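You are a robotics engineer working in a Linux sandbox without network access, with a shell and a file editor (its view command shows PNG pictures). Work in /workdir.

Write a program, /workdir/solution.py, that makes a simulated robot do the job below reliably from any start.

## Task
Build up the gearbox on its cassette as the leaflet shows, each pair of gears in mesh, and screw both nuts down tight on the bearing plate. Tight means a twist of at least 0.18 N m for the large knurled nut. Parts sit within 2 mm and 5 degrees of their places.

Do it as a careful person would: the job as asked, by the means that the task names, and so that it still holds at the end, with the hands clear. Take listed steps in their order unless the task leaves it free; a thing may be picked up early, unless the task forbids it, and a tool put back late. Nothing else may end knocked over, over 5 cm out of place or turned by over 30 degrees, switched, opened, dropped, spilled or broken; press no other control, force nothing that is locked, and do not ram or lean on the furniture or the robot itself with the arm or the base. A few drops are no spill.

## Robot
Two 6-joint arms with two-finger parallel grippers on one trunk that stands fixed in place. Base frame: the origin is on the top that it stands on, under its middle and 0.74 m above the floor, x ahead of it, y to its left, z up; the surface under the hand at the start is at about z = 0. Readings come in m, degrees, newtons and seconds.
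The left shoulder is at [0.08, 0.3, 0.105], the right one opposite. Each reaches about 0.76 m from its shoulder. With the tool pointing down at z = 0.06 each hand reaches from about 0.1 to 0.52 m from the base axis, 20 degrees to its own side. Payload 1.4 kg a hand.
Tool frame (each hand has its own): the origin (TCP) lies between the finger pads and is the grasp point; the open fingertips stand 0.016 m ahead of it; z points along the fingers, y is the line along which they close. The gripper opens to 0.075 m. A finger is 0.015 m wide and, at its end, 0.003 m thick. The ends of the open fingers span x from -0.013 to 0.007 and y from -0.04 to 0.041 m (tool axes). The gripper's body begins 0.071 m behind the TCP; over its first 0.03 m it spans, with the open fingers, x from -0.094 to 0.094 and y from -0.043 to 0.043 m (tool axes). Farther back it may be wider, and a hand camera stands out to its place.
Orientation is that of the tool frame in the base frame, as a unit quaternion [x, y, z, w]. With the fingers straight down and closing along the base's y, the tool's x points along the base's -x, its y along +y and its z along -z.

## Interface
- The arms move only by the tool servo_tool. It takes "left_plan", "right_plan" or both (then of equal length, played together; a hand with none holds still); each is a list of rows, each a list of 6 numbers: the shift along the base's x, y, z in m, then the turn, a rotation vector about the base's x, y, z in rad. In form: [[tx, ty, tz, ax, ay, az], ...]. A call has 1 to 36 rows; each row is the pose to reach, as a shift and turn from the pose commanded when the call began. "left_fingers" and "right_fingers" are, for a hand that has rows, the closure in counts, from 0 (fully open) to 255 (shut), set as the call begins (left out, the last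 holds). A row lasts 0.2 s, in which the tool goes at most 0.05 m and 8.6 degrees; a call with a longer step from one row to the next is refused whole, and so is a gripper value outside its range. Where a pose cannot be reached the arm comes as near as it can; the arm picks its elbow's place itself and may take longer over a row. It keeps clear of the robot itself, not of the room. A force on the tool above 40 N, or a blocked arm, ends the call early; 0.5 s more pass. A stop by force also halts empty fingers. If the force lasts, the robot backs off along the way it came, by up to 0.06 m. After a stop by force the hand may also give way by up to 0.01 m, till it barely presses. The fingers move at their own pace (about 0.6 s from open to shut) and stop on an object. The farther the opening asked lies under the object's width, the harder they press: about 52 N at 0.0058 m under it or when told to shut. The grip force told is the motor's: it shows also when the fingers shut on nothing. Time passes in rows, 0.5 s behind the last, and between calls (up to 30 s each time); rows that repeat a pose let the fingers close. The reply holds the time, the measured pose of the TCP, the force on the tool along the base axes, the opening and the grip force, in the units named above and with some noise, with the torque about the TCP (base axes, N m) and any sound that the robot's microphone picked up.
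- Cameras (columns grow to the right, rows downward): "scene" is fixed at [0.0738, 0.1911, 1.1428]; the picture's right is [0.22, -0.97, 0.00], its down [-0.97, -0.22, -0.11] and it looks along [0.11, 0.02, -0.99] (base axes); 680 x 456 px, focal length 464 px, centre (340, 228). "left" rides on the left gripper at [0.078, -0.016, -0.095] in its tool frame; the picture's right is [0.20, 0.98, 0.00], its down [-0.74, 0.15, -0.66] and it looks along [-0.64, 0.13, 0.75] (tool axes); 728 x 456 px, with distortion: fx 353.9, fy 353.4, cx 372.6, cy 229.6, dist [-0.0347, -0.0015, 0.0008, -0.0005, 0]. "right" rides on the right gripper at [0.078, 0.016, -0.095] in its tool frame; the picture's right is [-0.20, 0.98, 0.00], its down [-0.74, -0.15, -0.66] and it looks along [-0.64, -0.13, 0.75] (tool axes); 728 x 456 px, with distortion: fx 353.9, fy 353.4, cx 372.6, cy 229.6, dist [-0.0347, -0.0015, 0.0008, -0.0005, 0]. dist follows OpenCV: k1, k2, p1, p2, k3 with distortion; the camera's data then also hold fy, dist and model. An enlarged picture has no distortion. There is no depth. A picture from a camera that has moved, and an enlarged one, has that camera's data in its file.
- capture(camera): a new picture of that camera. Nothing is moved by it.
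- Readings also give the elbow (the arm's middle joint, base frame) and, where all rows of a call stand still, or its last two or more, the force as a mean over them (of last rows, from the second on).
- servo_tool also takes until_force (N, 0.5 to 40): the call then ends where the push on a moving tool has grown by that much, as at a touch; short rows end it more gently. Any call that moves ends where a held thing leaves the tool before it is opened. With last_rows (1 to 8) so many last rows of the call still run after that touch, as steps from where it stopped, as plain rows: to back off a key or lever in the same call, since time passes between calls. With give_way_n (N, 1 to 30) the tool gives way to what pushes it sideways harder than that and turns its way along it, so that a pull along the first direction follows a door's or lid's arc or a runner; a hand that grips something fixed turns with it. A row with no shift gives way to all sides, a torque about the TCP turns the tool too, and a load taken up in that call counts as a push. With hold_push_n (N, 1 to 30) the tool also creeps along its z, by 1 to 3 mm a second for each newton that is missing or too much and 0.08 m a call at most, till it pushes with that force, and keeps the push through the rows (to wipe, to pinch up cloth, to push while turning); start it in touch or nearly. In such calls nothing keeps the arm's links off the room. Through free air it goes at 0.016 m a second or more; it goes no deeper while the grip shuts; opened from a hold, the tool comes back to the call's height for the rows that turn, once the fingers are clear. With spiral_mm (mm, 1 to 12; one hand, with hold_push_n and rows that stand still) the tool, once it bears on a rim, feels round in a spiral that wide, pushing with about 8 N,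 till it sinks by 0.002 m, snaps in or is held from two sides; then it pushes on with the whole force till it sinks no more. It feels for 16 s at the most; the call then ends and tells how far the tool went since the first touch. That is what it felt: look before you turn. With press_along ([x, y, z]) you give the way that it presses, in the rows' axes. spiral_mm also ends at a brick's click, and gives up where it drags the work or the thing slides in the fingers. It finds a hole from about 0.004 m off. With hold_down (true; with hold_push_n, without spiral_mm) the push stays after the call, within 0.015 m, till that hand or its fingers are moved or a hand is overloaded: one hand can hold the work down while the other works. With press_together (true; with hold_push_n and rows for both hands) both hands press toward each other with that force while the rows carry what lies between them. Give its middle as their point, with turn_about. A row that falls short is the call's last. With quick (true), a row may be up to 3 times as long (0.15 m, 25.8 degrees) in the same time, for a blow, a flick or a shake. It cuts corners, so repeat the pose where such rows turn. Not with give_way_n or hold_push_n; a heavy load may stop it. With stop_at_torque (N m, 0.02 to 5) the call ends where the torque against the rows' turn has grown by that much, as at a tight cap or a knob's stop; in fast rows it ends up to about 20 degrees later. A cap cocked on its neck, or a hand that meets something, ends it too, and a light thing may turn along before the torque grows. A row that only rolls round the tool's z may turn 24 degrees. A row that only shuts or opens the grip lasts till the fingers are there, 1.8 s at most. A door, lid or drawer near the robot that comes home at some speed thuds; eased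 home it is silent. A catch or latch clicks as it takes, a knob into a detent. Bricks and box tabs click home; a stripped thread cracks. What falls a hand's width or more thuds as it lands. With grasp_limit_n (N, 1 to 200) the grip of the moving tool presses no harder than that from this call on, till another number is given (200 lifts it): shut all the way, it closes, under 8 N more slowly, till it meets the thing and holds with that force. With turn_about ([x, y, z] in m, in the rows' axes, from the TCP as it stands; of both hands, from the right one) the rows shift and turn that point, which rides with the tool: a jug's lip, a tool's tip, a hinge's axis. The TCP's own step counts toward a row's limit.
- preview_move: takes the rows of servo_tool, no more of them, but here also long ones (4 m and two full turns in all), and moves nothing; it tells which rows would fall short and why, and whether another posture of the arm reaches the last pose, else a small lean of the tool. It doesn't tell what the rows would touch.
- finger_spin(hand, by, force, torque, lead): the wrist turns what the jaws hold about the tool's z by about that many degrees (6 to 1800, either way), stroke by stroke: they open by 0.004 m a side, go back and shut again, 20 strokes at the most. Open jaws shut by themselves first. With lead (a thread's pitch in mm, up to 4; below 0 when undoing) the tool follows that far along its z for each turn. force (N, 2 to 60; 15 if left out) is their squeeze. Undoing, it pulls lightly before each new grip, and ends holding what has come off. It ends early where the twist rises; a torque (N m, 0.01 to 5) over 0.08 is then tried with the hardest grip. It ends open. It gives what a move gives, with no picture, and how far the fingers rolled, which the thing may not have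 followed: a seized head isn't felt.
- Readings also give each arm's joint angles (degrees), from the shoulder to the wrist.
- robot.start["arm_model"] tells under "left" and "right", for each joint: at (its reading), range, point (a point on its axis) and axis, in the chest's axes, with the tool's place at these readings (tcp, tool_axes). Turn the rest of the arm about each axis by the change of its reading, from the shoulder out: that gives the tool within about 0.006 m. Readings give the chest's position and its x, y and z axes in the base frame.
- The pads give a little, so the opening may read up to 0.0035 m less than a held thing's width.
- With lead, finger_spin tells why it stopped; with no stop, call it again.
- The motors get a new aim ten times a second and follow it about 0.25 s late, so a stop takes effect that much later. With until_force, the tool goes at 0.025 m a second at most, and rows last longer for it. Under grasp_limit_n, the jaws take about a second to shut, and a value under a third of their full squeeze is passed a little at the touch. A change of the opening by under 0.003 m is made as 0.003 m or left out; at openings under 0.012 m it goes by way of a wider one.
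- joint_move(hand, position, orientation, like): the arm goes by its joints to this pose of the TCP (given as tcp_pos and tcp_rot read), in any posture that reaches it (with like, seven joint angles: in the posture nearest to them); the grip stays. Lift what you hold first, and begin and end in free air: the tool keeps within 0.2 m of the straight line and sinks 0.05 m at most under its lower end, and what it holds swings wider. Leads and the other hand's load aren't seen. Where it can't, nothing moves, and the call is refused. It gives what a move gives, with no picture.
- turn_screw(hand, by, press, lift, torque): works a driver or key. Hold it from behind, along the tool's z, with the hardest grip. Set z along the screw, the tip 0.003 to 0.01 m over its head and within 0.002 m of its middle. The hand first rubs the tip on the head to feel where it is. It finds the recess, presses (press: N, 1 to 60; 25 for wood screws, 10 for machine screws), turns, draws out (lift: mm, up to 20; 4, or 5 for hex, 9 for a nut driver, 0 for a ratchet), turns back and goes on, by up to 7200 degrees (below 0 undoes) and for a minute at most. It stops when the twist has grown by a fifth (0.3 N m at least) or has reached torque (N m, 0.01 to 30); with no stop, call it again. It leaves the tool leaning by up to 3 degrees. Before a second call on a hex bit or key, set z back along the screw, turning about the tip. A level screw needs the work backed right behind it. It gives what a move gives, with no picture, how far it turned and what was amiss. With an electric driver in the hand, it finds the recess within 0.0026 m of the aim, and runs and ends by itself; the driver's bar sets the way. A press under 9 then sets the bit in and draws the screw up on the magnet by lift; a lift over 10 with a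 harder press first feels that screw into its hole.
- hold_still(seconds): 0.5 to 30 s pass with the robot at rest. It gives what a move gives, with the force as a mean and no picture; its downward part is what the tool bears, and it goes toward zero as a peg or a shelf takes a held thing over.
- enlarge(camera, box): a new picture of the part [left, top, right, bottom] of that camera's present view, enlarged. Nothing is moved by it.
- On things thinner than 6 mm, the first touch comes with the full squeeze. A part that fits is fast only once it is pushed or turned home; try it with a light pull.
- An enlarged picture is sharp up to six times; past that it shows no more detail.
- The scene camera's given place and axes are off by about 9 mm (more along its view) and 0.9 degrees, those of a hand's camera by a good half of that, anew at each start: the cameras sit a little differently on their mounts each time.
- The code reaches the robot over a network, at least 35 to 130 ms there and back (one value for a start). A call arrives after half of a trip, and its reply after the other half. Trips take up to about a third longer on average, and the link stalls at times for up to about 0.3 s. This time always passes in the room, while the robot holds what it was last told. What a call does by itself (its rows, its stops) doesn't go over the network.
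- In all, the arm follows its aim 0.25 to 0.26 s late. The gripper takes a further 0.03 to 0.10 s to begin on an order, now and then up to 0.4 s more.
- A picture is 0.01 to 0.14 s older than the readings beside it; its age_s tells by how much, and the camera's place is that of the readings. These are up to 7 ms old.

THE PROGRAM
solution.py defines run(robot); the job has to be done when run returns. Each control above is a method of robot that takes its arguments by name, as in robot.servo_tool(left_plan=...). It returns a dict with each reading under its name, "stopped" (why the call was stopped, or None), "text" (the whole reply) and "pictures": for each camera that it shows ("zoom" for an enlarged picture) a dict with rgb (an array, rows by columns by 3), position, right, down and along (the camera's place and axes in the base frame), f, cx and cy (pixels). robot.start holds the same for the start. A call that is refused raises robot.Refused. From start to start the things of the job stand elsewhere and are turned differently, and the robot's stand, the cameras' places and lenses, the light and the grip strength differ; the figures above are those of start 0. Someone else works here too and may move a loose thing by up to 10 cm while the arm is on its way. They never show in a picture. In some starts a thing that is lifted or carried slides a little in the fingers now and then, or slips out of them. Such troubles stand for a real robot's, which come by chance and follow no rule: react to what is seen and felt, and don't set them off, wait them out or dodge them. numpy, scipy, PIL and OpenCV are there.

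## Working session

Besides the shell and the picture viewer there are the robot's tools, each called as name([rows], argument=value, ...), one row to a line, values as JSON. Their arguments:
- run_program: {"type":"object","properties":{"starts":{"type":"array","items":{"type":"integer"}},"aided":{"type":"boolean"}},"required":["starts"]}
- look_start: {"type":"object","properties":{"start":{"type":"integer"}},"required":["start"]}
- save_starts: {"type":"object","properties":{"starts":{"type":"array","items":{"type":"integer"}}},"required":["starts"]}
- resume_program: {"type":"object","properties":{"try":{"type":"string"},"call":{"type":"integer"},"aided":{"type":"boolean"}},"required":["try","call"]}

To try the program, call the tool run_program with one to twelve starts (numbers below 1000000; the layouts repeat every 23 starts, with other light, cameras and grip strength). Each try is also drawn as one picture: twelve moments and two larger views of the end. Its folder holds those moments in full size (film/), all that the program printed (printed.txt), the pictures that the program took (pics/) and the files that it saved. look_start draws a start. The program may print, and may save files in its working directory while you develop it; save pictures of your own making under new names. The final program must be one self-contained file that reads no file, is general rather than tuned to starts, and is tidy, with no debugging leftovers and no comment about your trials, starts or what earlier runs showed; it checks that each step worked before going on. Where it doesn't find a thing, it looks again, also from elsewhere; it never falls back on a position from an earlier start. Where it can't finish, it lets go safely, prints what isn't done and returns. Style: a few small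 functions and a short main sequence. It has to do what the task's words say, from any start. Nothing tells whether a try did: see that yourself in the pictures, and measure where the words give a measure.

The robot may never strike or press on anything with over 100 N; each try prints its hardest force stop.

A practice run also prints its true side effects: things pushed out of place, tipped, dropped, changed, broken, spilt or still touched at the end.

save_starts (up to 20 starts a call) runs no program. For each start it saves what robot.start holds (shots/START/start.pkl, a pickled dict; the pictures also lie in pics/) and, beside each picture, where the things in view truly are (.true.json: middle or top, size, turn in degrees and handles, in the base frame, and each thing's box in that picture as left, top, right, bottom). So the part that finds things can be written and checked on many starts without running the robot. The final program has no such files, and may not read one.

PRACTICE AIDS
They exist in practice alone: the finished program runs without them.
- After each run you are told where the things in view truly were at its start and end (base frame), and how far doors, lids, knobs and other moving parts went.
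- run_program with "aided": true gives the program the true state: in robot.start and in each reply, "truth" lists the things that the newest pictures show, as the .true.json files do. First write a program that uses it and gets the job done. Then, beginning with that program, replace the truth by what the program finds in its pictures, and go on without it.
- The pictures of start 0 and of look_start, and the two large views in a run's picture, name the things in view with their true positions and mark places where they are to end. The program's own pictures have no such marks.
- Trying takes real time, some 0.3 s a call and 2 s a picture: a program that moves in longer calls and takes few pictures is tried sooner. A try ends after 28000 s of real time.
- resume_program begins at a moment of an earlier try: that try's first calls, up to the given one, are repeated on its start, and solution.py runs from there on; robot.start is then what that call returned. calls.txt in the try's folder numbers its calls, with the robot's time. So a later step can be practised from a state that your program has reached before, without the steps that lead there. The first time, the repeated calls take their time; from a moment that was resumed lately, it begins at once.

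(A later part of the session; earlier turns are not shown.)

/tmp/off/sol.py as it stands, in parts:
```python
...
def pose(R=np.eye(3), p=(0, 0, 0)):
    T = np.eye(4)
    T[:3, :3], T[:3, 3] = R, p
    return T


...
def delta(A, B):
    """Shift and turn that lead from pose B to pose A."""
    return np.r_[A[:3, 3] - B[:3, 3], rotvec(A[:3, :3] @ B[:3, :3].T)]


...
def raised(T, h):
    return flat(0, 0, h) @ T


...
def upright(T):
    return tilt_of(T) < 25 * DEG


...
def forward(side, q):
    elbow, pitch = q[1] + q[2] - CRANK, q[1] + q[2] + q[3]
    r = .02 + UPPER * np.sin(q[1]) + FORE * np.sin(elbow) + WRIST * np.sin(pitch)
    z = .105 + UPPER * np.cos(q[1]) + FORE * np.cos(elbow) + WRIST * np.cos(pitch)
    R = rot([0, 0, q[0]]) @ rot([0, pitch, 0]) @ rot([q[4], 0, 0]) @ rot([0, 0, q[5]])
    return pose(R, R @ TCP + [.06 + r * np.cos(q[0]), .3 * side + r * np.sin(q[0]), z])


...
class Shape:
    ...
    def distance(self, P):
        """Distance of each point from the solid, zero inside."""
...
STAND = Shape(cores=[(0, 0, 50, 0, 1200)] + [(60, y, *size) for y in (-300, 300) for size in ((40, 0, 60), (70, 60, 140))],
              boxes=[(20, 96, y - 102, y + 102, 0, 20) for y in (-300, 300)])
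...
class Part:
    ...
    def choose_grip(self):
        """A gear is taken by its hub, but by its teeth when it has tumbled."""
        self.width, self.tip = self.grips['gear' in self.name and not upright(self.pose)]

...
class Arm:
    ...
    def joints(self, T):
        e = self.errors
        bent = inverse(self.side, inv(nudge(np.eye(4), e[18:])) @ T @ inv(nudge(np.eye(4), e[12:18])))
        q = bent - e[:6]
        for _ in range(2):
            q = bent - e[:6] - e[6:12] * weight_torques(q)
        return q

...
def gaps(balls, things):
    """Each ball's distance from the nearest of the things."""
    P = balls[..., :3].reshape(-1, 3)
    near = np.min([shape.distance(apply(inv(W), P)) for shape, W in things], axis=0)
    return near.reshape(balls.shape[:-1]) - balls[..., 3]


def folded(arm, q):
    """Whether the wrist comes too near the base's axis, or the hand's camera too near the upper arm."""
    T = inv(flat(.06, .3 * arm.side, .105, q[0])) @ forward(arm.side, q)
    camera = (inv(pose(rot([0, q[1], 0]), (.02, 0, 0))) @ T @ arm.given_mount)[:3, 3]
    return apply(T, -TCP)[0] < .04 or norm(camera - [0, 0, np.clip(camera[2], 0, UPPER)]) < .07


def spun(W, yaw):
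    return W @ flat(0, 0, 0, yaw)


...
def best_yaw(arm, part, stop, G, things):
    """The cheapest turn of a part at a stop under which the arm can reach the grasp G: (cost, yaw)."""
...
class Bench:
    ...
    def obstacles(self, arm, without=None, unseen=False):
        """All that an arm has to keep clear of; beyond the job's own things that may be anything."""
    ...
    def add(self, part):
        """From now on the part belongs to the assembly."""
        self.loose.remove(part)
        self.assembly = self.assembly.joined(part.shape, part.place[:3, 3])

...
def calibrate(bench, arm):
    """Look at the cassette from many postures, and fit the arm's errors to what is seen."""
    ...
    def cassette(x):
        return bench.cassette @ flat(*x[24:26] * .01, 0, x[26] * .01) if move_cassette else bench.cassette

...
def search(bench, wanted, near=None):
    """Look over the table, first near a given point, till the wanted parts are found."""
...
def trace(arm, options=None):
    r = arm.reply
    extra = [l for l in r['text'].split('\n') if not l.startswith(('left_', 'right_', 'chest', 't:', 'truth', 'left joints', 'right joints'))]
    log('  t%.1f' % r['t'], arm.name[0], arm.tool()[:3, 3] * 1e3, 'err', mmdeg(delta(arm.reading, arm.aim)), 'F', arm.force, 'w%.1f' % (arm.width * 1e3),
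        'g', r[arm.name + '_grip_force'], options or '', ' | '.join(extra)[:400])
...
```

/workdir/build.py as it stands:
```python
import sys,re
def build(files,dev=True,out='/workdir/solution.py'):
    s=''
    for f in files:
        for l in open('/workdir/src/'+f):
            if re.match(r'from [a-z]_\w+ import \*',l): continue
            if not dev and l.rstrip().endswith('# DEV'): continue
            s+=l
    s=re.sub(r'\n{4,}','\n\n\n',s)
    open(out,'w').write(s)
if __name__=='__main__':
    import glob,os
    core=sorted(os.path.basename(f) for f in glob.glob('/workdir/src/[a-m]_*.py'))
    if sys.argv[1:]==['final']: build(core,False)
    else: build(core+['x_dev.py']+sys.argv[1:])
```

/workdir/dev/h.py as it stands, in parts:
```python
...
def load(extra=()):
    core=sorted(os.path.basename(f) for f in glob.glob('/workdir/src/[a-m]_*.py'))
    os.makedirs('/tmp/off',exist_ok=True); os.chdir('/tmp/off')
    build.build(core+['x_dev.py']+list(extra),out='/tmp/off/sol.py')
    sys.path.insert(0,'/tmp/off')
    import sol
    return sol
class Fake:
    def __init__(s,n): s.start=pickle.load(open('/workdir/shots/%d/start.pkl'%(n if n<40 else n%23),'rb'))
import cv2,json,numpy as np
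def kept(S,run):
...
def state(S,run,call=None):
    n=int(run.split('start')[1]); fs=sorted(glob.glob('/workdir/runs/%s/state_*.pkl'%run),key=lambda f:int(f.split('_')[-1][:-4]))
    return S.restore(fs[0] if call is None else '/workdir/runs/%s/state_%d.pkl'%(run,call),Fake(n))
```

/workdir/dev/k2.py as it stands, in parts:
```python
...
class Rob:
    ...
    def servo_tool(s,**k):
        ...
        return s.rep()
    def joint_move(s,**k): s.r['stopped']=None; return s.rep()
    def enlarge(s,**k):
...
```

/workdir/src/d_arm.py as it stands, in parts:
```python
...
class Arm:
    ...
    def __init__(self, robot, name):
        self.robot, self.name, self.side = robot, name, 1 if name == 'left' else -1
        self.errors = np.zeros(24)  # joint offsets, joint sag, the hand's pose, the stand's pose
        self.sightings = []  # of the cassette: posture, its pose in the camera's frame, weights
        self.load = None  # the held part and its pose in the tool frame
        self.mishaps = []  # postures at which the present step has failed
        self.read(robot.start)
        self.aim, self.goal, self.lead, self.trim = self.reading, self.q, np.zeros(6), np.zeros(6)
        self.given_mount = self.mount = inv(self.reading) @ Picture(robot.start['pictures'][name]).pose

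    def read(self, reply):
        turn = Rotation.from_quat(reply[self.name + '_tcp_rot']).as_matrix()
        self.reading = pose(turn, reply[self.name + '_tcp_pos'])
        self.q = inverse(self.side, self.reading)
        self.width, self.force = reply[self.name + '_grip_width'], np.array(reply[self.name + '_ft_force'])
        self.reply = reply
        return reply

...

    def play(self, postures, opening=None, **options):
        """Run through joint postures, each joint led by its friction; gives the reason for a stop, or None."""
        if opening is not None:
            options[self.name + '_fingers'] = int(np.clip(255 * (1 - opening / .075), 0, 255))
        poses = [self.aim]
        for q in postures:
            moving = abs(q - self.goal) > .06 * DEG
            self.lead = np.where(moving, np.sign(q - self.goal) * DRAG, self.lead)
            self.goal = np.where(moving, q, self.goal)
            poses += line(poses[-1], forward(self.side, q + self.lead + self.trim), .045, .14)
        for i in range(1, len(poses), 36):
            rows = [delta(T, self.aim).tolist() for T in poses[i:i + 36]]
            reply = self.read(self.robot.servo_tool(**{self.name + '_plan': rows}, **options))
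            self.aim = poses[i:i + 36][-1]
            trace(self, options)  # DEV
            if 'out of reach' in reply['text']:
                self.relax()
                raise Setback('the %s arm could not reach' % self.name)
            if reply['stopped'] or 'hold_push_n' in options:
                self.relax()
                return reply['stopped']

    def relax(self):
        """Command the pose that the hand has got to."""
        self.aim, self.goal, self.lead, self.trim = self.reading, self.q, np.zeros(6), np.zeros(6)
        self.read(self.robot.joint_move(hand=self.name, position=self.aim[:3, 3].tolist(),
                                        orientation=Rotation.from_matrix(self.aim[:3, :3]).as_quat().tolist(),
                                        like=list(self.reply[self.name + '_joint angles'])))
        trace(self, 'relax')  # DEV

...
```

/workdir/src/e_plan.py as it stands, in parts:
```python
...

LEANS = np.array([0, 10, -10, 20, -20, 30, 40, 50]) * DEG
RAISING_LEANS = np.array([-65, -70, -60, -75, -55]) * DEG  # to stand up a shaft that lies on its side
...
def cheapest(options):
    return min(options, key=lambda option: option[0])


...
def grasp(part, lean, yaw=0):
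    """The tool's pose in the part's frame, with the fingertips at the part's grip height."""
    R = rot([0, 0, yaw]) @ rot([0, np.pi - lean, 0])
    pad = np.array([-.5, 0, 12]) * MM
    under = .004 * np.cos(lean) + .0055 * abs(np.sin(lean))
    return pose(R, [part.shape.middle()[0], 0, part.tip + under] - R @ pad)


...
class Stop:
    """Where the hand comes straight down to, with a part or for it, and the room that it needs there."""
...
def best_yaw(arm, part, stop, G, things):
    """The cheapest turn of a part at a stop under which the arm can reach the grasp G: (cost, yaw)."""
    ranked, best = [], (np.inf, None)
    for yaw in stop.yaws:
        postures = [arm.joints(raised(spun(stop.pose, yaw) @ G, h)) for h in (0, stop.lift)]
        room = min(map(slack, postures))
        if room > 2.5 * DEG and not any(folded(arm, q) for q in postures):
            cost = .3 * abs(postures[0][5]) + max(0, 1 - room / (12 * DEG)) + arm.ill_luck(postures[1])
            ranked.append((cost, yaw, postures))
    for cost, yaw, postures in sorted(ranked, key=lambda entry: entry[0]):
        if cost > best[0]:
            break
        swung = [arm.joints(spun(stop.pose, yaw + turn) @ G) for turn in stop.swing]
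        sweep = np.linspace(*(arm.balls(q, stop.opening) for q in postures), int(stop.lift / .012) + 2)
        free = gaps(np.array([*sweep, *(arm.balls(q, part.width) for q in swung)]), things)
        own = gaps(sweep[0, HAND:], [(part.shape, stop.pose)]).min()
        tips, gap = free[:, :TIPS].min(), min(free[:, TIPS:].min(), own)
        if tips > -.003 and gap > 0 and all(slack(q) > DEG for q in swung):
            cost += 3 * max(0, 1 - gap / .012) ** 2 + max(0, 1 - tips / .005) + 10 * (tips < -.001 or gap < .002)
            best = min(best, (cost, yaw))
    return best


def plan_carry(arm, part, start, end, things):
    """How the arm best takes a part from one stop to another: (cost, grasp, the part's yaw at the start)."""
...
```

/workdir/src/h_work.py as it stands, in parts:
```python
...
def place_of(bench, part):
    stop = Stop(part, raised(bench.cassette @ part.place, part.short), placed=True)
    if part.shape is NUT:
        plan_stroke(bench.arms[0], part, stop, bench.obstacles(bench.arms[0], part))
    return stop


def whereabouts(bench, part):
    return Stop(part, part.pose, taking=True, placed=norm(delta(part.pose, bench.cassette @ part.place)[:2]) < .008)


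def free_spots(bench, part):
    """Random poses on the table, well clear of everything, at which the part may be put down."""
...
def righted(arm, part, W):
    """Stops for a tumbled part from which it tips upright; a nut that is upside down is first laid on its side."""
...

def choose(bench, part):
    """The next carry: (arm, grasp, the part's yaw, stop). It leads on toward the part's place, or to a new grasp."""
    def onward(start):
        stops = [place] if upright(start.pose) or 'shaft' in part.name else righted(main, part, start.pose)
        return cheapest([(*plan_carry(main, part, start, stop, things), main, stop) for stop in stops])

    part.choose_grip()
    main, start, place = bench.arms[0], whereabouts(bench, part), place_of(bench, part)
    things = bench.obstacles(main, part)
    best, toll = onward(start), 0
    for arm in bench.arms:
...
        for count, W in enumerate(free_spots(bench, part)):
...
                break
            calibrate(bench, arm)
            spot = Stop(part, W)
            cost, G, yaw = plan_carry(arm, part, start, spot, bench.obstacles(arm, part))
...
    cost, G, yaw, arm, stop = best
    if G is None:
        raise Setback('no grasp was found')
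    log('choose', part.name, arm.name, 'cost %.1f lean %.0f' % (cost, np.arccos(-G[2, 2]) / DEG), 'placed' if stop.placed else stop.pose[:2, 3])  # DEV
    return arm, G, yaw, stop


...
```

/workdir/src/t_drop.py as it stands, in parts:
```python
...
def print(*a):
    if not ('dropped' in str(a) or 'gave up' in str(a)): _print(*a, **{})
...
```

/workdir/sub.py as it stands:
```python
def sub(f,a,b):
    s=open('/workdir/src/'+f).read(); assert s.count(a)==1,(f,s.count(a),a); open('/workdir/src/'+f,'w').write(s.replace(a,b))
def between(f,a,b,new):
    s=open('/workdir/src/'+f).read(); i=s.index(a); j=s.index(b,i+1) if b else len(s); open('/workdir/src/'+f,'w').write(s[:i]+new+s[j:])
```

run_program(starts=[0])

```text
start 0: the program ran to its end; ended at 35 s after 405 calls; force stops 0; side effects: none; picture: runs/040_start0/film.png
truly, at the start (base frame, m): ball bearing middle [0.159, 0.415, 0.005], turned -167.0 degrees; ball bearing middle [0.274, 0.02, 0.005], turned 62.0 degrees; input shaft middle [0.365, 0.303, 0.054], turned -17.0 degrees; output shaft middle [0.446, 0.334, 0.059], turned -115.0 degrees; white banded output gear middle [0.44, 0.036, 0.01], turned -121.0 degrees; yellow banded output gear middle [0.18, -0.101, 0.01], turned 68.0 degrees; yellow banded input gear middle [0.461, 0.164, 0.01], turned -123.0 degrees; red banded output gear middle [0.383, -0.112, 0.01], turned 109.0 degrees; red banded input gear middle [0.443, 0.515, 0.01], turned -26.0 degrees; blue banded output gear middle [0.175, 0.208, 0.01], turned -126.0 degrees; bearing plate middle [0.552, -0.146, 0.006], turned -97.0 degrees; large knurled nut middle [0.371, 0.439, 0.008], turned -44.0 degrees; large knurled nut middle [0.329, -0.041, 0.008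], turned 131.0 degrees; shaft block middle [0.457, 0.359, 0.012], turned -115.0 degrees; gearbox leaflet middle [0.623, 0.217, 0.133], turned -93.0 degrees; blue relay middle [0.294, 0.608, 0.022], turned -90.0 degrees
truly, at the end (base frame, m): ball bearing middle [0.274, 0.02, 0.005], turned 62.0 degrees; input shaft middle [0.365, 0.303, 0.054], turned -17.0 degrees; output shaft middle [0.446, 0.334, 0.059], turned -115.0 degrees; white banded output gear middle [0.44, 0.036, 0.01], turned -121.0 degrees; yellow banded output gear middle [0.18, -0.101, 0.01], turned 68.0 degrees; yellow banded input gear middle [0.461, 0.164, 0.01], turned -123.0 degrees; red banded output gear middle [0.383, -0.112, 0.01], turned 109.0 degrees; red banded input gear middle [0.443, 0.515, 0.01], turned -26.0 degrees; blue banded output gear middle [0.175, 0.208, 0.01], turned -126.0 degrees; blue banded input gear middle [0.263, 0.317, 0.01], turned 33.0 degrees; bearing plate middle [0.552, -0.146, 0.006], turned -97.0 degrees; large knurled nut middle [0.371, 0.439, 0.008], turned -44.0 degrees; large knurled nut middle [0.329, -0.041, 0.008], turned 131.0 degrees
```

```bash
cd /workdir; python3 - <<'EOF'
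import pickle,re,collections
D=pickle.load(open('runs/040_start0/probe.pkl','rb'))
c=collections.Counter()
def k(t):
    if 'every row' in t: return 'ok'
    m=re.search(r'\(row (\d+): ([^;]*);[^;]*;? ?([^;)]*)',t)
    return (m.group(2)[:22],re.sub(r'[-\d.]+','#',m.group(3))[:70]) if m else t[:80]
for w,t,t1 in D: c[k(t),k(t1)]+=1
for x,n in c.most_common(): print(n,x)
EOF
```

```text
62 ('ok', 'ok')
55 (('the arm would meet the', 'no clear posture reaches the last pose from here'), ('the arm would meet the', 'no clear posture reaches the last pose from here'))
41 (('the arm would meet the', 'no clear posture reaches the last pose from here'), ('joint 4 at its end (1 ', 'no clear posture reaches the last pose from here'))
19 ('ok', ('joint 4 at its end (1 ', 'another posture of the arm reaches the last pose'))
3 (('the arm would meet the', 'no clear posture reaches the last pose from here'), ('joint 4, 5 at its end ', 'no clear posture reaches the last pose from here'))
3 ('ok', ("the arm can't take tha", 'another posture of the arm reaches the last pose'))
2 (('joint 5 at its end (1 ', 'no clear posture reaches the last pose from here'), ('joint 4 at its end (1 ', 'no clear posture reaches the last pose from here'))
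2 ('ok', ('joint 4, 5 at its end ', 'another posture of the arm reaches the last pose'))
2 (('joint 1 at its end (1 ', 'no clear posture reaches the last pose from here'), ('joint 5 at its end (1 ', 'no clear posture reaches the last pose from here'))
1 ('ok', ('the arm would meet the', 'no clear posture reaches the last pose from here'))
1 (('the arm would meet the', 'no clear posture reaches the last pose from here'), ("the arm can't take tha", 'no clear posture reaches the last pose from here'))
1 (('joint 3, 4 at its end ', 'no clear posture reaches the last pose from here'), ('joint 4 at its end (1 ', 'no clear posture reaches the last pose from here'))
1 (('the arm would meet the', 'another posture of the arm reaches the last pose'), ('joint 4 at its end (1 ', 'another posture of the arm reaches the last pose'))
1 (('joint 4, 5 at its end ', 'another posture of the arm reaches the last pose'), ('joint 5 at its end (1 ', 'another posture of the arm reaches the last pose'))
1 (('joint 5 at its end (1 ', 'another posture of the arm reaches the last pose'), ('joint 4 at its end (1 ', 'another posture of the arm reaches the last pose'))
1 (('the arm would meet the', 'another posture of the arm reaches the last pose'), ('joint 5 at its end (1 ', 'another posture of the arm reaches the last pose'))
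1 ('ok', ('the arm would meet the', 'another posture of the arm reaches the last pose'))
1 (('the arm would meet the', 'another posture of the arm reaches the last pose'), ('the arm would meet the', 'another posture of the arm reaches the last pose'))
1 (('joint 1 at its end (1 ', 'no clear posture reaches the last pose from here'), ('joint 4 at its end (1 ', 'no clear posture reaches the last pose from here'))
1 (('the arm would meet the', 'another posture of the arm reaches the last pose'), ("the arm can't take tha", 'another posture of the arm reaches the last pose'))
```

```bash
cd /workdir; python3 - <<'EOF'
from sub import *
sub('d_arm.py','''        self.mishaps = []  # postures at which the present step has failed
''','''        self.mishaps = []  # postures at which the present step has failed
        self.verdicts = {}  # what the robot has said about postures near its body
''')
sub('d_arm.py','''    def play(self''','''    def allowed(self, q):
        """Whether the robot lets the hand go to this posture, and a little lower, without meeting its own body."""
        balls, key = self.balls(q, .04), tuple(q.round(3))
        if key not in self.verdicts and (STAND.distance(balls[:, :3]) - balls[:, 3]).min() < .05:
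            rows = [delta(raised(forward(self.side, q), -.004), self.aim).tolist()]
            self.verdicts[key] = 'no clear posture' not in self.robot.preview_move(**{self.name + '_plan': rows})['text']
        return self.verdicts.get(key, True)

    def play(self''')
sub('e_plan.py','[0, 10, -10, 20, -20, 30, 40, 50]','[0, 10, -10, 20, -20, 30, -30, 40, -40, 50]')
sub('e_plan.py','''            best = min(best, (cost, yaw))
''','''            if cost < best[0] and arm.allowed(postures[0]):
                best = cost, yaw
''')
between('h_work.py','def choose(','    cost, G, yaw, arm, stop = best','''def choose(bench, part):
    """The next carry: (arm, grasp, the part's yaw, stop). It leads on toward the part's place, or to a new grasp."""
    def onward(start):
        stops = [place] if upright(start.pose) or 'shaft' in part.name else righted(main, part, start.pose)
        return cheapest([(*plan_carry(main, part, start, stop, things), main, stop) for stop in stops])

    part.choose_grip()
    main, start, place = bench.arms[0], whereabouts(bench, part), place_of(bench, part)
    things = bench.obstacles(main, part)
    best, toll = onward(start), 0
    for arm in bench.arms:
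        toll += 20 if 'shaft' in part.name and upright(part.pose) else 3
        if best[0] < toll + 1 or toll + plan_carry(arm, part, start, start, bench.obstacles(arm, part))[0] / 2 >= best[0]:
            continue
        calibrate(bench, arm)
        for count, W in enumerate(free_spots(bench, part)):
            if best[0] < toll + 1 + count / 15 or count > 60:
                break
            spot = Stop(part, W)
            cost, G, yaw = plan_carry(arm, part, start, spot, bench.obstacles(arm, part))
            if cost + toll < best[0]:
                best = cheapest([best, (cost + toll + onward(Stop(part, W, taking=True))[0], G, yaw, arm, spot)])
''')
s=open('dev/h.py').read().replace("import cv2,json,numpy as np","    def preview_move(s,**k): Fake.previews=getattr(Fake,'previews',0)+1; return dict(text='')\nimport cv2,json,numpy as np"); open('dev/h.py','w').write(s)
s=open('dev/k2.py').read().replace("    def joint_move","    def preview_move(s,**k): return dict(text='')\n    def joint_move"); open('dev/k2.py','w').write(s)
EOF
cat > dev/g4.py <<'EOF'
from h import *
S=load(); from numpy.linalg import inv,norm
DEG=S.DEG
b=state(S,'038_start85',205)
for a in b.arms: a.verdicts={}
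for p in list(b.loose):
  for _ in range(3):
    t=time.time(); arm,G,yaw,stop=S.choose(b,p); print(p.name,arm.name,round(np.arctan2(-G[2,0],-G[2,2])/DEG),round(yaw/DEG),stop.placed,stop.pose[:2,3],round(time.time()-t),getattr(Fake,'previews',0))
    p.pose=stop.pose
    if stop.placed: break
  b.add(p)
EOF
cd dev; python3 g4.py; grep choose /tmp/off/log.txt
```

```text
Traceback (most recent call last):
  File "/workdir/dev/g4.py", line 8, in <module>
    t=time.time(); arm,G,yaw,stop=S.choose(b,p); print(p.name,arm.name,round(np.arctan2(-G[2,0],-G[2,2])/DEG),round(yaw/DEG),stop.placed,stop.pose[:2,3],round(time.time()-t),getattr(Fake,'previews',0))
                                  ~~~~~~~~^^^^^
  File "/tmp/off/sol.py", line 1138, in choose
    raise Setback('no grasp was found')
sol.Setback: no grasp was found
```

```bash
cd /workdir; cat > dev/g5.py <<'EOF'
from h import *
S=load(); from numpy.linalg import inv,norm
DEG=S.DEG
b=state(S,'038_start85',205)
for a in b.arms: a.verdicts={}
p=b.loose[0]; arm=b.arms[0]; things=b.obstacles(arm,p); st=S.whereabouts(b,p); print(p.pose.round(3),p.width,p.tip,st.lift,st.placed)
for lean in S.LEANS: print(round(lean/DEG),S.best_yaw(arm,p,st,S.grasp(p,lean),things), S.best_yaw(arm,p,S.place_of(b,p),S.grasp(p,lean),things))
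print(S.plan_carry(arm,p,st,st,things)[0])
print([ (W[:2,3]) for W in list(S.free_spots(b,p))[:70]], b.span)
EOF
cd dev; python3 g5.py
```

```text
[[-0.02 -1.   -0.    0.15]
 [ 1.   -0.02  0.   -0.32]
 [-0.   -0.    1.   -0.  ]
 [ 0.    0.    0.    1.  ]] 0.028399999999999998 0.011 0.035 False
0 (inf, None) (inf, None)
10 (inf, None) (inf, None)
-10 (inf, None) (inf, None)
20 (inf, None) (inf, None)
-20 (np.float64(1.0418580122618912), np.float64(3.490658503988659)) (inf, None)
30 (inf, None) (inf, None)
-30 (np.float64(0.191717982605048), np.float64(3.6302848441482056)) (inf, None)
40 (inf, None) (inf, None)
-40 (np.float64(0.6545503617452484), np.float64(3.490658503988659)) (inf, None)
50 (inf, None) (inf, None)
1.8234359652100958
[array([ 0.12, -0.06]), array([ 0.38, -0.65]), array([ 0.17, -0.02]), array([ 0.15, -0.04]), array([ 0.19, -0.01]), array([0.18, 0.04]), array([0.25, 0.05]), array([ 0.4 , -0.59]), array([0.4 , 0.06]), array([0.38, 0.07]), array([0.16, 0.07]), array([ 0.14, -0.03]), array([0.24, 0.02]), array([ 0.4 , -0.58]), array([0.27, 0.07]), array([ 0.38, -0.29]), array([0.41, 0.03]), array([0.24, 0.02]), array([0.17, 0.06]), array([ 0.25, -0.01]), array([ 0.18, -0.02]), array([0.27, 0.01]), array([ 0.13, -0.55]), array([0.24, 0.08]), array([0.18, 0.05]), array([ 0.34, -0.61]), array([0.33, 0.07]), array([0.18, 0.07]), array([ 0.14, -0.09]), array([0.38, 0.04]), array([0.41, 0.01]), array([ 0.2 , -0.02]), array([ 0.17, -0.06]), array([0.26, 0.01]), array([0.22, 0.  ]), array([0.23, 0.02]), array([0.2 , 0.04]), array([ 0.41, -0.63]), array([0.25, 0.06]), array([ 0.41, -0.66]), array([0.18, 0.03]), array([ 0.38, -0.58]), array([0.25, 0.08]), array([0.13, 0.08]), array([ 0.16, -0.03]), array([ 0.36, -0.61]), array([0.21, 0.07]), array([0.25, 0.08]), array([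 0.24, -0.01]), array([ 0.2 , -0.05]), array([ 0.23, -0.03]), array([0.21, 0.06]), array([0.13, 0.06]), array([ 0.17, -0.05]), array([0.14, 0.02]), array([0.15, 0.07]), array([ 0.38, -0.29]), array([0.2 , 0.04]), array([ 0.38, -0.28]), array([ 0.16, -0.05]), array([0.33, 0.08]), array([ 0.39, -0.67]), array([ 0.15, -0.01]), array([0.33, 0.07]), array([ 0.13, -0.55]), array([0.12, 0.  ]), array([0.3 , 0.04])] [np.float64(-0.2904354611032125), np.float64(-0.16709680938804594), np.float64(-0.1718700392342409), np.float64(-0.36820169503703143), np.float64(-0.11778931767990908), np.float64(-0.18606503580728023), np.float64(-0.041093176200306857), np.float64(0.08764496051979513), np.float64(-0.6354325224901806), np.float64(-0.5145581405429327), np.float64(-0.6799506056160359), np.float64(-0.47232858542253514), np.float64(-0.47116804406534996), np.float64(-0.18619649050576342), np.float64(-0.3169598469917194), np.float64(-0.417578877591121)]
```

```bash
cd /workdir; cat > dev/g6.py <<'EOF'
from h import *
S=load(); from numpy.linalg import inv,norm
DEG=S.DEG
b=state(S,'038_start85',205)
for a in b.arms: a.verdicts={}
p=b.loose[0]; arm=b.arms[0]; things=b.obstacles(arm,p); st=S.place_of(b,p)
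print([(s is S.LEAFLET,s is S.BLOCK,W[:3,3]) for s,W in b.furniture], b.cassette[:3,3], (arm.errors/arm.SPREAD).round(1))
names=['TABLE','STAND','limits','parked','backdrop']+[('ASSEMBLY' if s is b.assembly else 'leaflet' if s is S.LEAFLET else 'other') for s,W in things[5:]]
for lean in np.arange(-30,51,10):
    G=S.grasp(p,lean*DEG); out=[]
    for yaw in np.arange(0,360,8):
        qs=[arm.joints(S.raised(S.spun(st.pose,yaw*DEG)@G,h)) for h in (0,st.lift)]
        room=min(map(S.slack,qs))
        if room<0: continue
        fold=any(S.folded(arm,q) for q in qs)
        swung = [arm.joints(S.spun(st.pose, yaw*DEG + turn) @ G) for turn in st.swing]
        sweep=np.linspace(*(arm.balls(q,st.opening) for q in qs),9); sweep=np.array([*sweep, *(arm.balls(q, p.width) for q in swung)])
        g=[S.gaps(sweep,[t])[:,S.TIPS:] for t in things]; j=np.argmin([x.min() for x in g])
        out.append((round(g[j].min()*1e3,1),names[j],int(g[j].min(0).argmin()+S.TIPS),int(yaw),round(room/DEG),fold,(qs[0]/DEG).round()))
    out.sort(key=lambda o:-o[0])
    print(arm.name,lean,len(out)); [print('    ',o) for o in out[:3]]
EOF
cd dev; python3 g6.py
```

```text
[(True, False, array([ 0.46, -0.22,  0.  ])), (False, True, array([ 0.37, -0.16, -0.  ]))] [ 0.25 -0.29  0.  ] [-0.  -0.1 -0.3  0.5 -0.5  0.9 -0.   0.2  0.4  0.5 -0.5  0.   0.4  0.  -0.1 -0.2 -0.   0.1 -0.   0.   0.   0.1 -0.7 -0. ]
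right -30 15
     (np.float64(-6.4), 'ASSEMBLY', 36, 296, 2, False, array([-40., -42., 157.,  51., -26., 115.]))
     (np.float64(-9.7), 'ASSEMBLY', 77, 352, 1, False, array([-38.,   1., 131.,  63., -24.,  55.]))
     (np.float64(-12.8), 'ASSEMBLY', 36, 304, 13, False, array([-42., -34., 154.,  51., -28., 103.]))
right -20 17
     (np.float64(-7.4), 'ASSEMBLY', 70, 0, 2, False, array([-30.,  -2., 129.,  63., -16.,  56.]))
     (np.float64(-9.7), 'ASSEMBLY', 36, 304, 5, False, array([-32., -33., 149.,  55., -17., 113.]))
     (np.float64(-11.0), 'ASSEMBLY', 39, 8, 0, False, array([-28.,   1., 126.,  65., -15.,  50.]))
right -10 25
     (np.float64(-6.7), 'ASSEMBLY', 70, 0, 4, False, array([-24.,  -8., 130.,  61.,  -8.,  64.]))
     (np.float64(-8.9), 'ASSEMBLY', 39, 8, 3, False, array([-22.,  -6., 128.,  62.,  -7.,  57.]))
     (np.float64(-8.9), 'ASSEMBLY', 38, 352, 4, False, array([-25., -11., 132.,  60.,  -8.,  71.]))
right 0 32
     (np.float64(-0.6), 'ASSEMBLY', 83, 80, 6, False, array([ -5.,  -4., 124.,  59.,   1.,   3.]))
     (np.float64(-1.6), 'ASSEMBLY', 36, 88, 6, False, array([ -3.,  -4., 124.,  59.,   1.,  -3.]))
     (np.float64(-2.3), 'ASSEMBLY', 39, 72, 6, False, array([ -6.,  -5., 125.,  59.,   1.,  10.]))
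right 10 28
     (np.float64(-1.3), 'ASSEMBLY', 62, 64, 13, False, array([ -5., -15., 132.,  52.,   5.,  19.]))
     (np.float64(-1.6), 'ASSEMBLY', 38, 96, 13, False, array([ -3., -15., 132.,  52.,  -0., -11.]))
     (np.float64(-2.5), 'ASSEMBLY', 34, 0, 4, False, array([ -7., -15., 132.,  61.,  11.,  80.]))
right 20 23
     (np.float64(3.1), 'ASSEMBLY', 34, 176, 1, False, array([ -9., -14., 131.,  64., -19., -98.]))
     (np.float64(-0.9), 'ASSEMBLY', 91, 24, 10, False, array([  2., -19., 135.,  55.,  20.,  64.]))
     (np.float64(-1.0), 'ASSEMBLY', 34, 168, 4, False, array([ -9., -16., 132.,  61., -19., -89.]))
right 30 21
     (np.float64(-3.9), 'ASSEMBLY', 81, 168, 1, False, array([ -18.,  -14.,  132.,   64.,  -28., -100.]))
     (np.float64(-6.7), 'ASSEMBLY', 37, 160, 5, False, array([-18., -17., 134.,  60., -29., -90.]))
     (np.float64(-9.3), 'ASSEMBLY', 36, 64, 25, False, array([  4., -35., 145.,  41.,  16.,  24.]))
right 40 19
     (np.float64(-12.1), 'ASSEMBLY', 36, 56, 25, False, array([ 14., -40., 150.,  40.,  30.,  38.]))
     (np.float64(-13.0), 'ASSEMBLY', 36, 16, 3, False, array([ 21., -15., 136.,  62.,  41.,  93.]))
     (np.float64(-13.0), 'ASSEMBLY', 36, 24, 8, False, array([ 21., -20., 139.,  57.,  41.,  83.]))
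right 50 17
     (np.float64(-10.7), 'ASSEMBLY', 37, 128, 21, False, array([-35., -35., 151.,  44., -46., -67.]))
     (np.float64(-13.0), 'ASSEMBLY', 38, 24, 3, False, array([ 30., -16., 140.,  61.,  51.,  96.]))
     (np.float64(-13.0), 'ASSEMBLY', 38, 32, 10, False, array([ 30., -23., 144.,  54.,  51.,  84.]))
```

```bash
cd /workdir; grep -h "choose white" runs/03[58]_*/log.txt | cut -c1-70 | sort | uniq -c | sort -k7 -n | head -30; grep -h -A40 "choose white" runs/03[58]_*/log.txt | grep -c "^mesh"; for r in runs/03[58]_*; do awk '/===== white/{f=1} /===== yellow out/{f=0} f&&/^mesh/{printf "%s ",$2} f&&/^stir/{printf "s"}' $r/log.txt; echo -n "| "; done; echo; cd dev; sed -i 's/np.arange(-30,51,10)/np.arange(-5,26,5)/; s/np.arange(0,360,8)/np.arange(0,360,2)/; s/out\[:3\]/out[:2]/' g6.py; python3 g6.py
```

```text
      1 choose white output gear right cost 3.1 lean 20 placed
      2 choose white output gear left cost 2.6 lean 20 placed
      2 choose white output gear left cost 2.7 lean 20 placed
      2 choose white output gear right cost 3.2 lean 20 placed
      4 choose white output gear left cost 2.4 lean 20 placed
     13 choose white output gear left cost 2.5 lean 20 placed
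23
-0.0015 | -0.0005 | -0.0006 | -0.0013 | 0.0001 | -0.0018 | -0.0016 | -0.0017 | -0.0018 | -0.0018 | -0.0016 | -0.002 | -0.002 | -0.0014 | -0.0015 | -0.0009 | -0.0014 | -0.0024 | -0.0016 | -0.0016 | -0.0005 | -0.0008 | -0.0019 | | 
[(True, False, array([ 0.46, -0.22,  0.  ])), (False, True, array([ 0.37, -0.16, -0.  ]))] [ 0.25 -0.29  0.  ] [-0.  -0.1 -0.3  0.5 -0.5  0.9 -0.   0.2  0.4  0.5 -0.5  0.   0.4  0.  -0.1 -0.2 -0.   0.1 -0.   0.   0.   0.1 -0.7 -0. ]
right -5 133
     (np.float64(0.5), 'ASSEMBLY', 37, 84, 3, False, array([ -4.,   1., 121.,  62.,   1.,  -0.]))
     (np.float64(0.4), 'ASSEMBLY', 36, 86, 3, False, array([ -3.,   1., 121.,  62.,   1.,  -2.]))
right 0 129
     (np.float64(-0.6), 'ASSEMBLY', 83, 76, 6, False, array([ -5.,  -5., 124.,  59.,   1.,   6.]))
     (np.float64(-0.6), 'ASSEMBLY', 83, 78, 6, False, array([ -5.,  -4., 124.,  59.,   1.,   5.]))
right 5 125
     (np.float64(-0.8), 'ASSEMBLY', 68, 74, 10, False, array([ -5., -10., 128.,  55.,   2.,   9.]))
     (np.float64(-0.9), 'ASSEMBLY', 36, 76, 10, False, array([ -5., -10., 128.,  55.,   2.,   7.]))
right 10 111
     (np.float64(-0.7), 'ASSEMBLY', 38, 94, 13, False, array([ -3., -15., 132.,  52.,   0.,  -9.]))
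     (np.float64(-1.3), 'ASSEMBLY', 62, 64, 13, False, array([ -5., -15., 132.,  52.,   5.,  19.]))
right 15 101
     (np.float64(1.6), 'ASSEMBLY', 35, 180, 2, False, array([ -4., -15., 131.,  63., -14., -97.]))
     (np.float64(0.1), 'ASSEMBLY', 34, 178, 2, False, array([ -4., -15., 131.,  63., -14., -95.]))
right 20 94
     (np.float64(4.0), 'ASSEMBLY', 76, 178, 1, False, array([  -9.,  -14.,  131.,   64.,  -19., -100.]))
     (np.float64(4.0), 'ASSEMBLY', 76, 180, 0, False, array([  -9.,  -13.,  130.,   65.,  -18., -102.]))
right 25 88
     (np.float64(4.9), 'ASSEMBLY', 81, 174, 0, False, array([ -14.,  -13.,  131.,   65.,  -23., -101.]))
     (np.float64(4.0), 'ASSEMBLY', 81, 172, 1, False, array([-14., -14., 131.,  64., -24., -99.]))
```

```bash
cd /workdir; python3 - <<'EOF'
import pickle,re,numpy as np
np.set_printoptions(precision=1,suppress=True,linewidth=150)
ok=[]
for r in ('039_start0','039_start1','040_start0'):
  for w,t,*_ in pickle.load(open('runs/%s/probe.pkl'%r,'rb')):
    m=re.search(r'\(row (\d+): ([^;]*);([^;]*)',t)
    i=int(m.group(1))-1 if m else len(w); ok+=list(w[:i])
    if m and 'joint' in m.group(2): print(m.group(2)[:12],np.degrees(w[i]),np.degrees(w[i-1]),m.group(3))
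print(np.degrees(np.min(ok,0)),np.degrees(np.max(ok,0)))
import json
s=pickle.load(open('shots/0/start.pkl','rb')); print([j['range'] for j in s['arm_model']['left']['joints']] if isinstance(s['arm_model']['left'],dict) and 'joints' in s['arm_model']['left'] else s['arm_model']['left'])
EOF
```

```text
joint 5 at i [-114.8  -30.   104.5   83.4   -7.5   95.2] [-114.8  -30.    97.3   83.4   -7.5   95.2]  short by 0.03 m and 262.0 degrees
joint 1 at i [130.8 -20.4 106.7  81.    3.5 -64.5] [130.8 -20.4  99.5  81.    3.5 -64.5]  short by 0.035 m and 320.0 degrees
joint 1 at i [112.7 -22.2  91.7  85.  -18.4 -99.9] [112.7 -25.6  88.8  73.7 -13.8 -99.9]  short by 0.058 m and 288.0 degrees
joint 1 at i [114.4 -24.8 101.2  82.4  -4.5 -93.7] [114.4 -24.8  94.1  82.4  -4.5 -93.7]  short by 0.035 m and 292.0 degrees
joint 3, 4 a [  80.6  -32.9  126.4   72.2   16.3 -114.2] [  80.6  -32.9  119.2   72.2   16.3 -114.2]  short by 0.029 m and 224.0 degrees
joint 6 at i [-133.4  -26.7   99.6   76.2  -10.7  101.4] [-133.4  -29.    94.7   67.2   -8.   101.4]  short by 0.051 m and 267.0 degrees
joint 4 at i [ 104.3  -39.8  125.1   71.2   25.7 -110.5] [ 104.3  -39.8  117.9   71.2   25.7 -110.5]  short by 0.031 m and 250.0 degrees
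joint 4, 5 a [-116.4  -29.1  102.3   84.1   15.2   85.1] [-116.4  -29.1   95.1   84.1   15.2   85.1]  short by 0.031 m and 268.0 degrees
joint 6 at i [-125.7  -39.8  117.    77.   -29.1   98.7] [-125.7  -39.8  109.9   77.   -29.1   98.7]  short by 0.031 m and 271.0 degrees
joint 4, 5 a [-134.   -21.3  120.3   75.6  -33.1   73.9] [-134.   -21.3  113.2   75.6  -33.1   73.9]  short by 0.029 m and 267.0 degrees
joint 4 at i [-92.  -34.5 114.9  82.6  -7.1 110.8] [-92.  -34.5 107.7  82.6  -7.1 110.8]  short by 0.029 m and 242.0 degrees
joint 6 at i [-133.1  -31.9  106.6   71.7  -23.2  102.3] [-133.1  -32.9  100.    63.8  -17.4  102.3]  short by 0.051 m and 272.0 degrees
joint 4, 6 a [-127.9  -28.4   98.6   80.3   -4.2  101.4] [-127.9  -30.3   93.9   70.2   -3.2  101.4]  short by 0.052 m and 265.0 degrees
joint 4 at i [-100.8  -34.8  110.3   77.2  -13.6  113.7] [-100.8  -34.8  103.1   77.2  -13.6  113.7]  short by 0.031 m and 249.0 degrees
joint 1 at i [128.1 -23.6  99.   81.7  -5.6 -76.5] [128.1 -23.6  91.9  81.7  -5.6 -76.5]  short by 0.038 m and 323.0 degrees
joint 4 at i [-122.2  -26.2   92.3   84.7    7.5   85.2] [-122.2  -28.6   89.2   73.5    5.6   85.2]  short by 0.05 m and 267.0 degrees
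joint 1 at i [113.1 -35.2 126.6  82.9  15.9 -84.6] [113.1 -35.2 119.5  82.9  15.9 -84.6]  short by 0.03 m and 269.0 degrees
joint 4 at i [  98.6  -47.8  129.3   71.7   29.2 -114.3] [  98.6  -47.8  122.2   71.7   29.2 -114.3]  short by 0.031 m and 248.0 degrees
joint 5 at i [-125.7  -27.8  116.9   78.3  -22.8   85.7] [-125.7  -27.8  109.7   78.3  -22.8   85.7]  short by 0.03 m and 263.0 degrees
joint 4, 5 a [127.8 -35.7 125.3  80.6  33.7 -82. ] [127.8 -35.7 118.1  80.6  33.7 -82. ]  short by 0.028 m and 267.0 degrees
joint 5 at i [-95.8 -32.1 121.1  81.7 -10.  101.7] [-95.8 -32.1 114.   81.7 -10.  101.7]  short by 0.029 m and 243.0 degrees
joint 5 at i [117.5 -24.8 128.7  74.2  33.  -80.4] [117.5 -24.8 121.6  74.2  33.  -80.4]  short by 0.028 m and 252.0 degrees
joint 5 at i [-103.4  -44.8  121.6   83.7  -18.2  106.3] [-103.4  -44.8  114.4   83.7  -18.2  106.3]  short by 0.03 m and 263.0 degrees
joint 4 at i [-131.5  -22.2   95.    78.6  -10.5   89.4] [-131.5  -25.6   91.3   69.    -7.9   89.4]  short by 0.048 m and 266.0 degrees
joint 1 at i [136.9 -18.  112.4  80.7  18.5 -62.4] [136.9 -18.  105.2  80.7  18.5 -62.4]  short by 0.035 m and 322.0 degrees
joint 4 at i [-90.7 -20.7  99.9  84.9  17.  108.5] [-90.7 -20.7  92.7  84.9  17.  108.5]  short by 0.029 m and 245.0 degrees
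joint 4 at i [-88.8 -22.1 107.4  79.6  -2.  110.4] [-88.8 -22.1 100.2  79.6  -2.  110.4]  short by 0.03 m and 234.0 degrees
joint 6 at i [-134.4  -32.8  102.3   80.6  -17.7   94.3] [-134.4  -33.6   96.7   70.4  -13.3   94.3]  short by 0.051 m and 272.0 degrees
joint 1 at i [117.  -33.5 121.1  82.9  -7.8 -73. ] [117.  -33.5 113.9  82.9  -7.8 -73. ]  short by 0.036 m and 317.0 degrees
joint 4 at i [ 119.4  -32.5  113.2   72.5   23.3 -103.2] [ 119.4  -32.5  106.1   72.5   23.3 -103.2]  short by 0.032 m and 262.0 degrees
joint 1 at i [ 125.2  -43.3  110.1   76.8   21.8 -110. ] [ 125.2  -41.5  102.6   67.6   16.4 -110. ]  short by 0.061 m and 297.0 degrees
joint 1 at i [124.2 -27.7 113.6  82.4  13.1 -78.7] [124.2 -27.7 106.4  82.4  13.1 -78.7]  short by 0.034 m and 301.0 degrees
joint 1 at i [134.6 -26.   97.6  79.9   5.3 -88.4] [134.6 -28.5  93.2  69.9   3.9 -88.4]  short by 0.062 m and 325.0 degrees
joint 1 at i [135.  -24.7 102.8  80.   -0.8 -70.3] [135.  -24.7  95.7  80.   -0.8 -70.3]  short by 0.038 m and 334.0 degrees
joint 6 at i [-136.7  -32.8   96.3   68.5   -5.9  113.4] [-136.7  -33.9   90.9   59.    -4.   113.4]  short by 0.063 m and 291.0 degrees
joint 5 at i [-121.4  -30.6  104.7   84.4   -4.9   90.6] [-121.4  -30.6   97.5   84.4   -4.9   90.6]  short by 0.031 m and 268.0 degrees
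joint 5 at i [-110.8  -45.5  125.1   82.7  -26.7   97.5] [-110.8  -45.5  117.9   82.7  -26.7   97.5]  short by 0.029 m and 266.0 degrees
joint 3, 4 a [  96.3  -36.   131.4   71.1   31.7 -101.8] [  96.3  -36.   124.3   71.1   31.7 -101.8]  short by 0.029 m and 234.0 degrees
joint 4, 5 a [111.6 -25.8 122.4  77.7  18.  -84.9] [111.6 -25.8 115.3  77.7  18.  -84.9]  short by 0.029 m and 245.0 degrees
joint 5 at i [-108.3  -24.   121.4   76.9  -24.6   86.4] [-108.3  -24.   114.2   76.9  -24.6   86.4]  short by 0.028 m and 243.0 degrees
joint 1 at i [-133.6  -32.5   99.7   83.5    3.6   78.6] [-133.6  -33.4   94.8   72.6    2.7   78.6]  short by 0.059 m and 289.0 degrees
joint 1 at i [118.5 -40.6 113.9  83.2  17.5 -96.6] [118.5 -40.6 106.7  83.2  17.5 -96.6]  short by 0.034 m and 304.0 degrees
joint 5 at i [-121.4  -34.9  109.8   82.6  -15.5   93.8] [-121.4  -34.9  102.6   82.6  -15.5   93.8]  short by 0.031 m and 268.0 degrees
joint 1 at i [127.6 -31.9 127.7  84.4   0.4 -58.8] [127.6 -31.9 120.6  84.4   0.4 -58.8]  short by 0.036 m and 325.0 degrees
[-136.7  -68.2   77.2   30.9  -49.3 -114.5] [136.9  11.9 164.7  85.   49.2 113.7]
{'at': [0.5, 25.28, 0.0, 76.55, 79.14, 89.48, 0.6], 'range': [[-148.0, 173.0], [-88.0, 118.0], [0.0, 0.0], [2.0, 175.0], [-88.0, 88.0], [2.0, 178.0], [-118.0, 118.0]], 'point': [[0.06, 0.3, -0.0409], [0.08, 0.2998, 0.0], [0.08, 0.2998, 0.0], [0.1927, 0.2988, 0.2388], [0.4448, 0.2966, 0.2472], [0.4831, 0.2963, 0.1726], [0.443, 0.2963, 0.138]], 'axis': [[0.0, 0.0, -1.0], [0.0087, 1.0, 0.0], [0.0, 0.0, 0.0], [0.0087, 1.0, 0.0], [0.0087, 1.0, 0.0], [0.9998, -0.0087, -0.017], [0.0171, 0.0089, 0.9998]], 'slides': [False, False, False, False, False, False, False], 'tcp': [0.3967, 0.2951, 0.0077], 'tool_axes': [[-0.9999, -0.0017, 0.0171], [-0.0019, 1.0, -0.0089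], [-0.0171, -0.0089, -0.9998]]}
```

```bash
cd /workdir; python3 - <<'EOF'
from sub import *
sub('e_plan.py','if tips > -.003 and gap > 0 and all','if min(tips, gap) > -.003 and all')
sub('h_work.py','''    best, toll = onward(start), 0
''','''    best, toll = onward(start), plan_carry(main, part, place, place, things)[0] / 2 if upright(part.pose) else 0
''')
sub('h_work.py','''        toll += 20 if 'shaft' in part.name and upright(part.pose) else 3
        if best[0] < toll + 1 or toll + plan_carry(arm, part, start, start, bench.obstacles(arm, part))[0] / 2 >= best[0]:
            continue
''','''        toll += 20 if 'shaft' in part.name and upright(part.pose) else 3
        if best[0] <= least + toll + 1 or plan_carry(arm, part, start, start, bench.obstacles(arm, part))[1] is None:
            continue
''')
sub('h_work.py','''    best, toll = onward(start), plan_carry(main, part, place, place, things)[0] / 2 if upright(part.pose) else 0
''','''    least = plan_carry(main, part, place, place, things)[0] / 2 if upright(part.pose) else 0
    best, toll = onward(start), 0
''')
sub('h_work.py','if best[0] < toll + 1 + count / 15','if best[0] < least + toll + 1 + count / 15')
between('d_arm.py','        for i in range(1, len(poses), 36):','            trace(self, options)','''        del poses[0]
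        while poses:
            rows = list(takewhile(lambda row: norm(row[3:]) < 3, [delta(T, self.aim).tolist() for T in poses[:36]]))
            reply = self.read(self.robot.servo_tool(**{self.name + '_plan': rows}, **options))
            self.aim, poses = poses[len(rows) - 1], poses[len(rows):]
''')
sub('d_arm.py',"if reply['stopped'] or 'hold_push_n' in options:","if reply['stopped']:")
sub('a_geom.py','import cv2\n','from itertools import takewhile\n\nimport cv2\n')
EOF
grep -n hold_push src/*.py; cd dev; python3 g4.py; grep choose /tmp/off/log.txt; cat ../runs/03[3-8]*/log.txt | grep SETBACK | sort | uniq -c | sort -rn | head -20
```

```text
white output gear right -20 200 False [ 0.12 -0.06] 20 28
white output gear right 0 104 True [ 0.25 -0.31] 2 28
yellow output gear right 10 144 True [ 0.25 -0.31] 1 34
yellow input gear right 0 304 True [ 0.25 -0.27] 2 46
red output gear right 10 192 True [ 0.25 -0.31] 1 55
red input gear right 10 0 True [ 0.25 -0.27] 1 67
blue output gear right 10 192 True [ 0.25 -0.31] 0 68
blue input gear right 10 0 True [ 0.25 -0.27] 1 77
plate right 0 0 True [ 0.25 -0.29] 0 77
nut right 10 144 True [ 0.25 -0.22] 1 77
nut right 10 40 True [ 0.26 -0.36] 1 79
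choose white output gear right cost 18.6 lean 20 [ 0.12 -0.06]
choose white output gear right cost 13.8 lean 0 placed
choose yellow output gear right cost 1.3 lean 10 placed
choose yellow input gear right cost 2.4 lean 0 placed
choose red output gear right cost 0.8 lean 10 placed
choose red input gear right cost 1.3 lean 10 placed
choose blue output gear right cost 0.4 lean 10 placed
choose blue input gear right cost 0.8 lean 10 placed
choose plate right cost 2.1 lean 0 placed
choose nut right cost 1.4 lean 10 placed
choose nut right cost 2.2 lean 10 placed
     75 SETBACK the part is not where it was
     40 SETBACK no grasp was found
     22 SETBACK the left arm could not reach
     19 SETBACK the part was not found
     15 SETBACK dropped
     14 SETBACK no free way for the left arm
      7 SETBACK the left arm was stopped on its way
      6 SETBACK the fingers have missed their grip
      4 SETBACK the part is not in the fingers
      3 SETBACK the part sits badly in the fingers
      3 SETBACK the part needs another grasp
      2 SETBACK the part does not go in
      1 SETBACK the right arm was stopped on its way
      1 SETBACK row 15 steps farther than a row can; nothing moved
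      1 SETBACK it found no way there; nothing moved
```

```bash
cd /workdir; grep -B3 -H "steps farther" runs/03*/log.txt | cut -c1-250; python3 - <<'EOF'
from sub import *
sub('d_arm.py','''            reply = self.read(self.robot.servo_tool(**{self.name + '_plan': rows}, **options))
''','''            try:
                reply = self.read(self.robot.servo_tool(**{self.name + '_plan': rows}, **options))
            except self.robot.Refused:
                self.relax()
                raise
''')
EOF
sed -n '/def play/,/def relax/p' src/d_arm.py
```

```text
runs/033_start7/log.txt-  t491.6 l [300.47  93.39 138.66] err [-1.2  -1.44 -5.12  0.77  1.12 -0.52] F [ 2.  -0.9  0.1] w26.9 g 54.3  
runs/033_start7/log.txt-  t493.4 l [301.55  91.84 122.87] err [ 0.92 -1.47 -3.81  0.46  0.63 -0.07] F [ 1.7 -2.   0. ] w26.9 g 54.2  
runs/033_start7/log.txt-  t495.2 l [301.41  91.49 107.35] err [ 0.63 -1.7  -3.82  0.35  0.67 -0.09] F [ 2.4 -2.1  0.1] w26.9 g 53.9  
runs/033_start7/log.txt:SETBACK row 15 steps farther than a row can; nothing moved
    def play(self, postures, opening=None, **options):
        """Run through joint postures, each joint led by its friction; gives the reason for a stop, or None."""
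        if opening is not None:
            options[self.name + '_fingers'] = int(np.clip(255 * (1 - opening / .075), 0, 255))
        poses = [self.aim]
        for q in postures:
            moving = abs(q - self.goal) > .06 * DEG
            self.lead = np.where(moving, np.sign(q - self.goal) * DRAG, self.lead)
            self.goal = np.where(moving, q, self.goal)
            poses += line(poses[-1], forward(self.side, q + self.lead + self.trim), .045, .14)
        del poses[0]
        while poses:
            rows = list(takewhile(lambda row: norm(row[3:]) < 3, [delta(T, self.aim).tolist() for T in poses[:36]]))
            try:
                reply = self.read(self.robot.servo_tool(**{self.name + '_plan': rows}, **options))
            except self.robot.Refused:
                self.relax()
                raise
            self.aim, poses = poses[len(rows) - 1], poses[len(rows):]
            trace(self, options)  # DEV
            if 'out of reach' in reply['text']:
                self.relax()
                raise Setback('the %s arm could not reach' % self.name)
            if reply['stopped']:
                self.relax()
                return reply['stopped']

    def relax(self):
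```

```bash
cd /workdir; ls runs/037_start53 | grep -v "^v0" | head -20; for s in 53 58 60 61 62; do grep -E "DROP|FOUND" runs/037_start$s/printed.txt | head -4; done; python3 - <<'EOF'
import cv2,numpy as np
ims=[cv2.imread('/workdir/runs/037_start%d/film.png'%s)[600:,:640] for s in (53,58,60,61,62,49) if cv2.imread('/workdir/runs/037_start%d/film.png'%s) is not None]
while len(ims)%3: ims.append(0*ims[0])
cv2.imwrite('/workdir/view/a.png',np.vstack([np.hstack(ims[i:i+3]) for i in range(0,len(ims),3)]))
EOF
```

```text
calls.txt
film
film.png
kept.pkl
log.txt
pics
printed.txt
solution.py
state_4.pkl
state_542.pkl
state_543.pkl
state_80.pkl
DROP bearing [0.31 0.14 0.11] w 0.0
  FOUND (90, [0.384, 0.59, 0.016]) 76
  FOUND (90, [0.384, 0.616, 0.016]) 40
  FOUND (90, [0.377, 0.601, 0.015]) 133
DROP bearing [0.35 0.17 0.18] w 0.0
  FOUND (90, [0.419, 0.63, 0.016]) 68
  FOUND (90, [0.242, 0.618, 0.016]) 15
  FOUND (90, [0.357, 0.689, 0.016]) 8
DROP bearing [0.29 0.18 0.1 ] w 0.0
  FOUND (90, [0.37, 0.661, 0.016]) 23
  FOUND (90, [0.295, 0.518, 0.016]) 20
  FOUND (90, [0.424, 0.539, 0.016]) 6
DROP bearing [0.31 0.17 0.1 ] w 0.0
  FOUND (90, [0.372, 0.653, 0.015]) 8
  FOUND (90, [0.356, 0.635, 0.016]) 9
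  FOUND (90, [0.33, 0.739, 0.016]) 20
  FOUND (0, [0.437, 0.05, 0.001]) 6
DROP bearing [ 0.37 -0.21  0.18] w 0.0
  FOUND (0, [0.434, -0.308, 0.002]) 5
DROP bearing [ 0.26 -0.3   0.16] w 0.0
```

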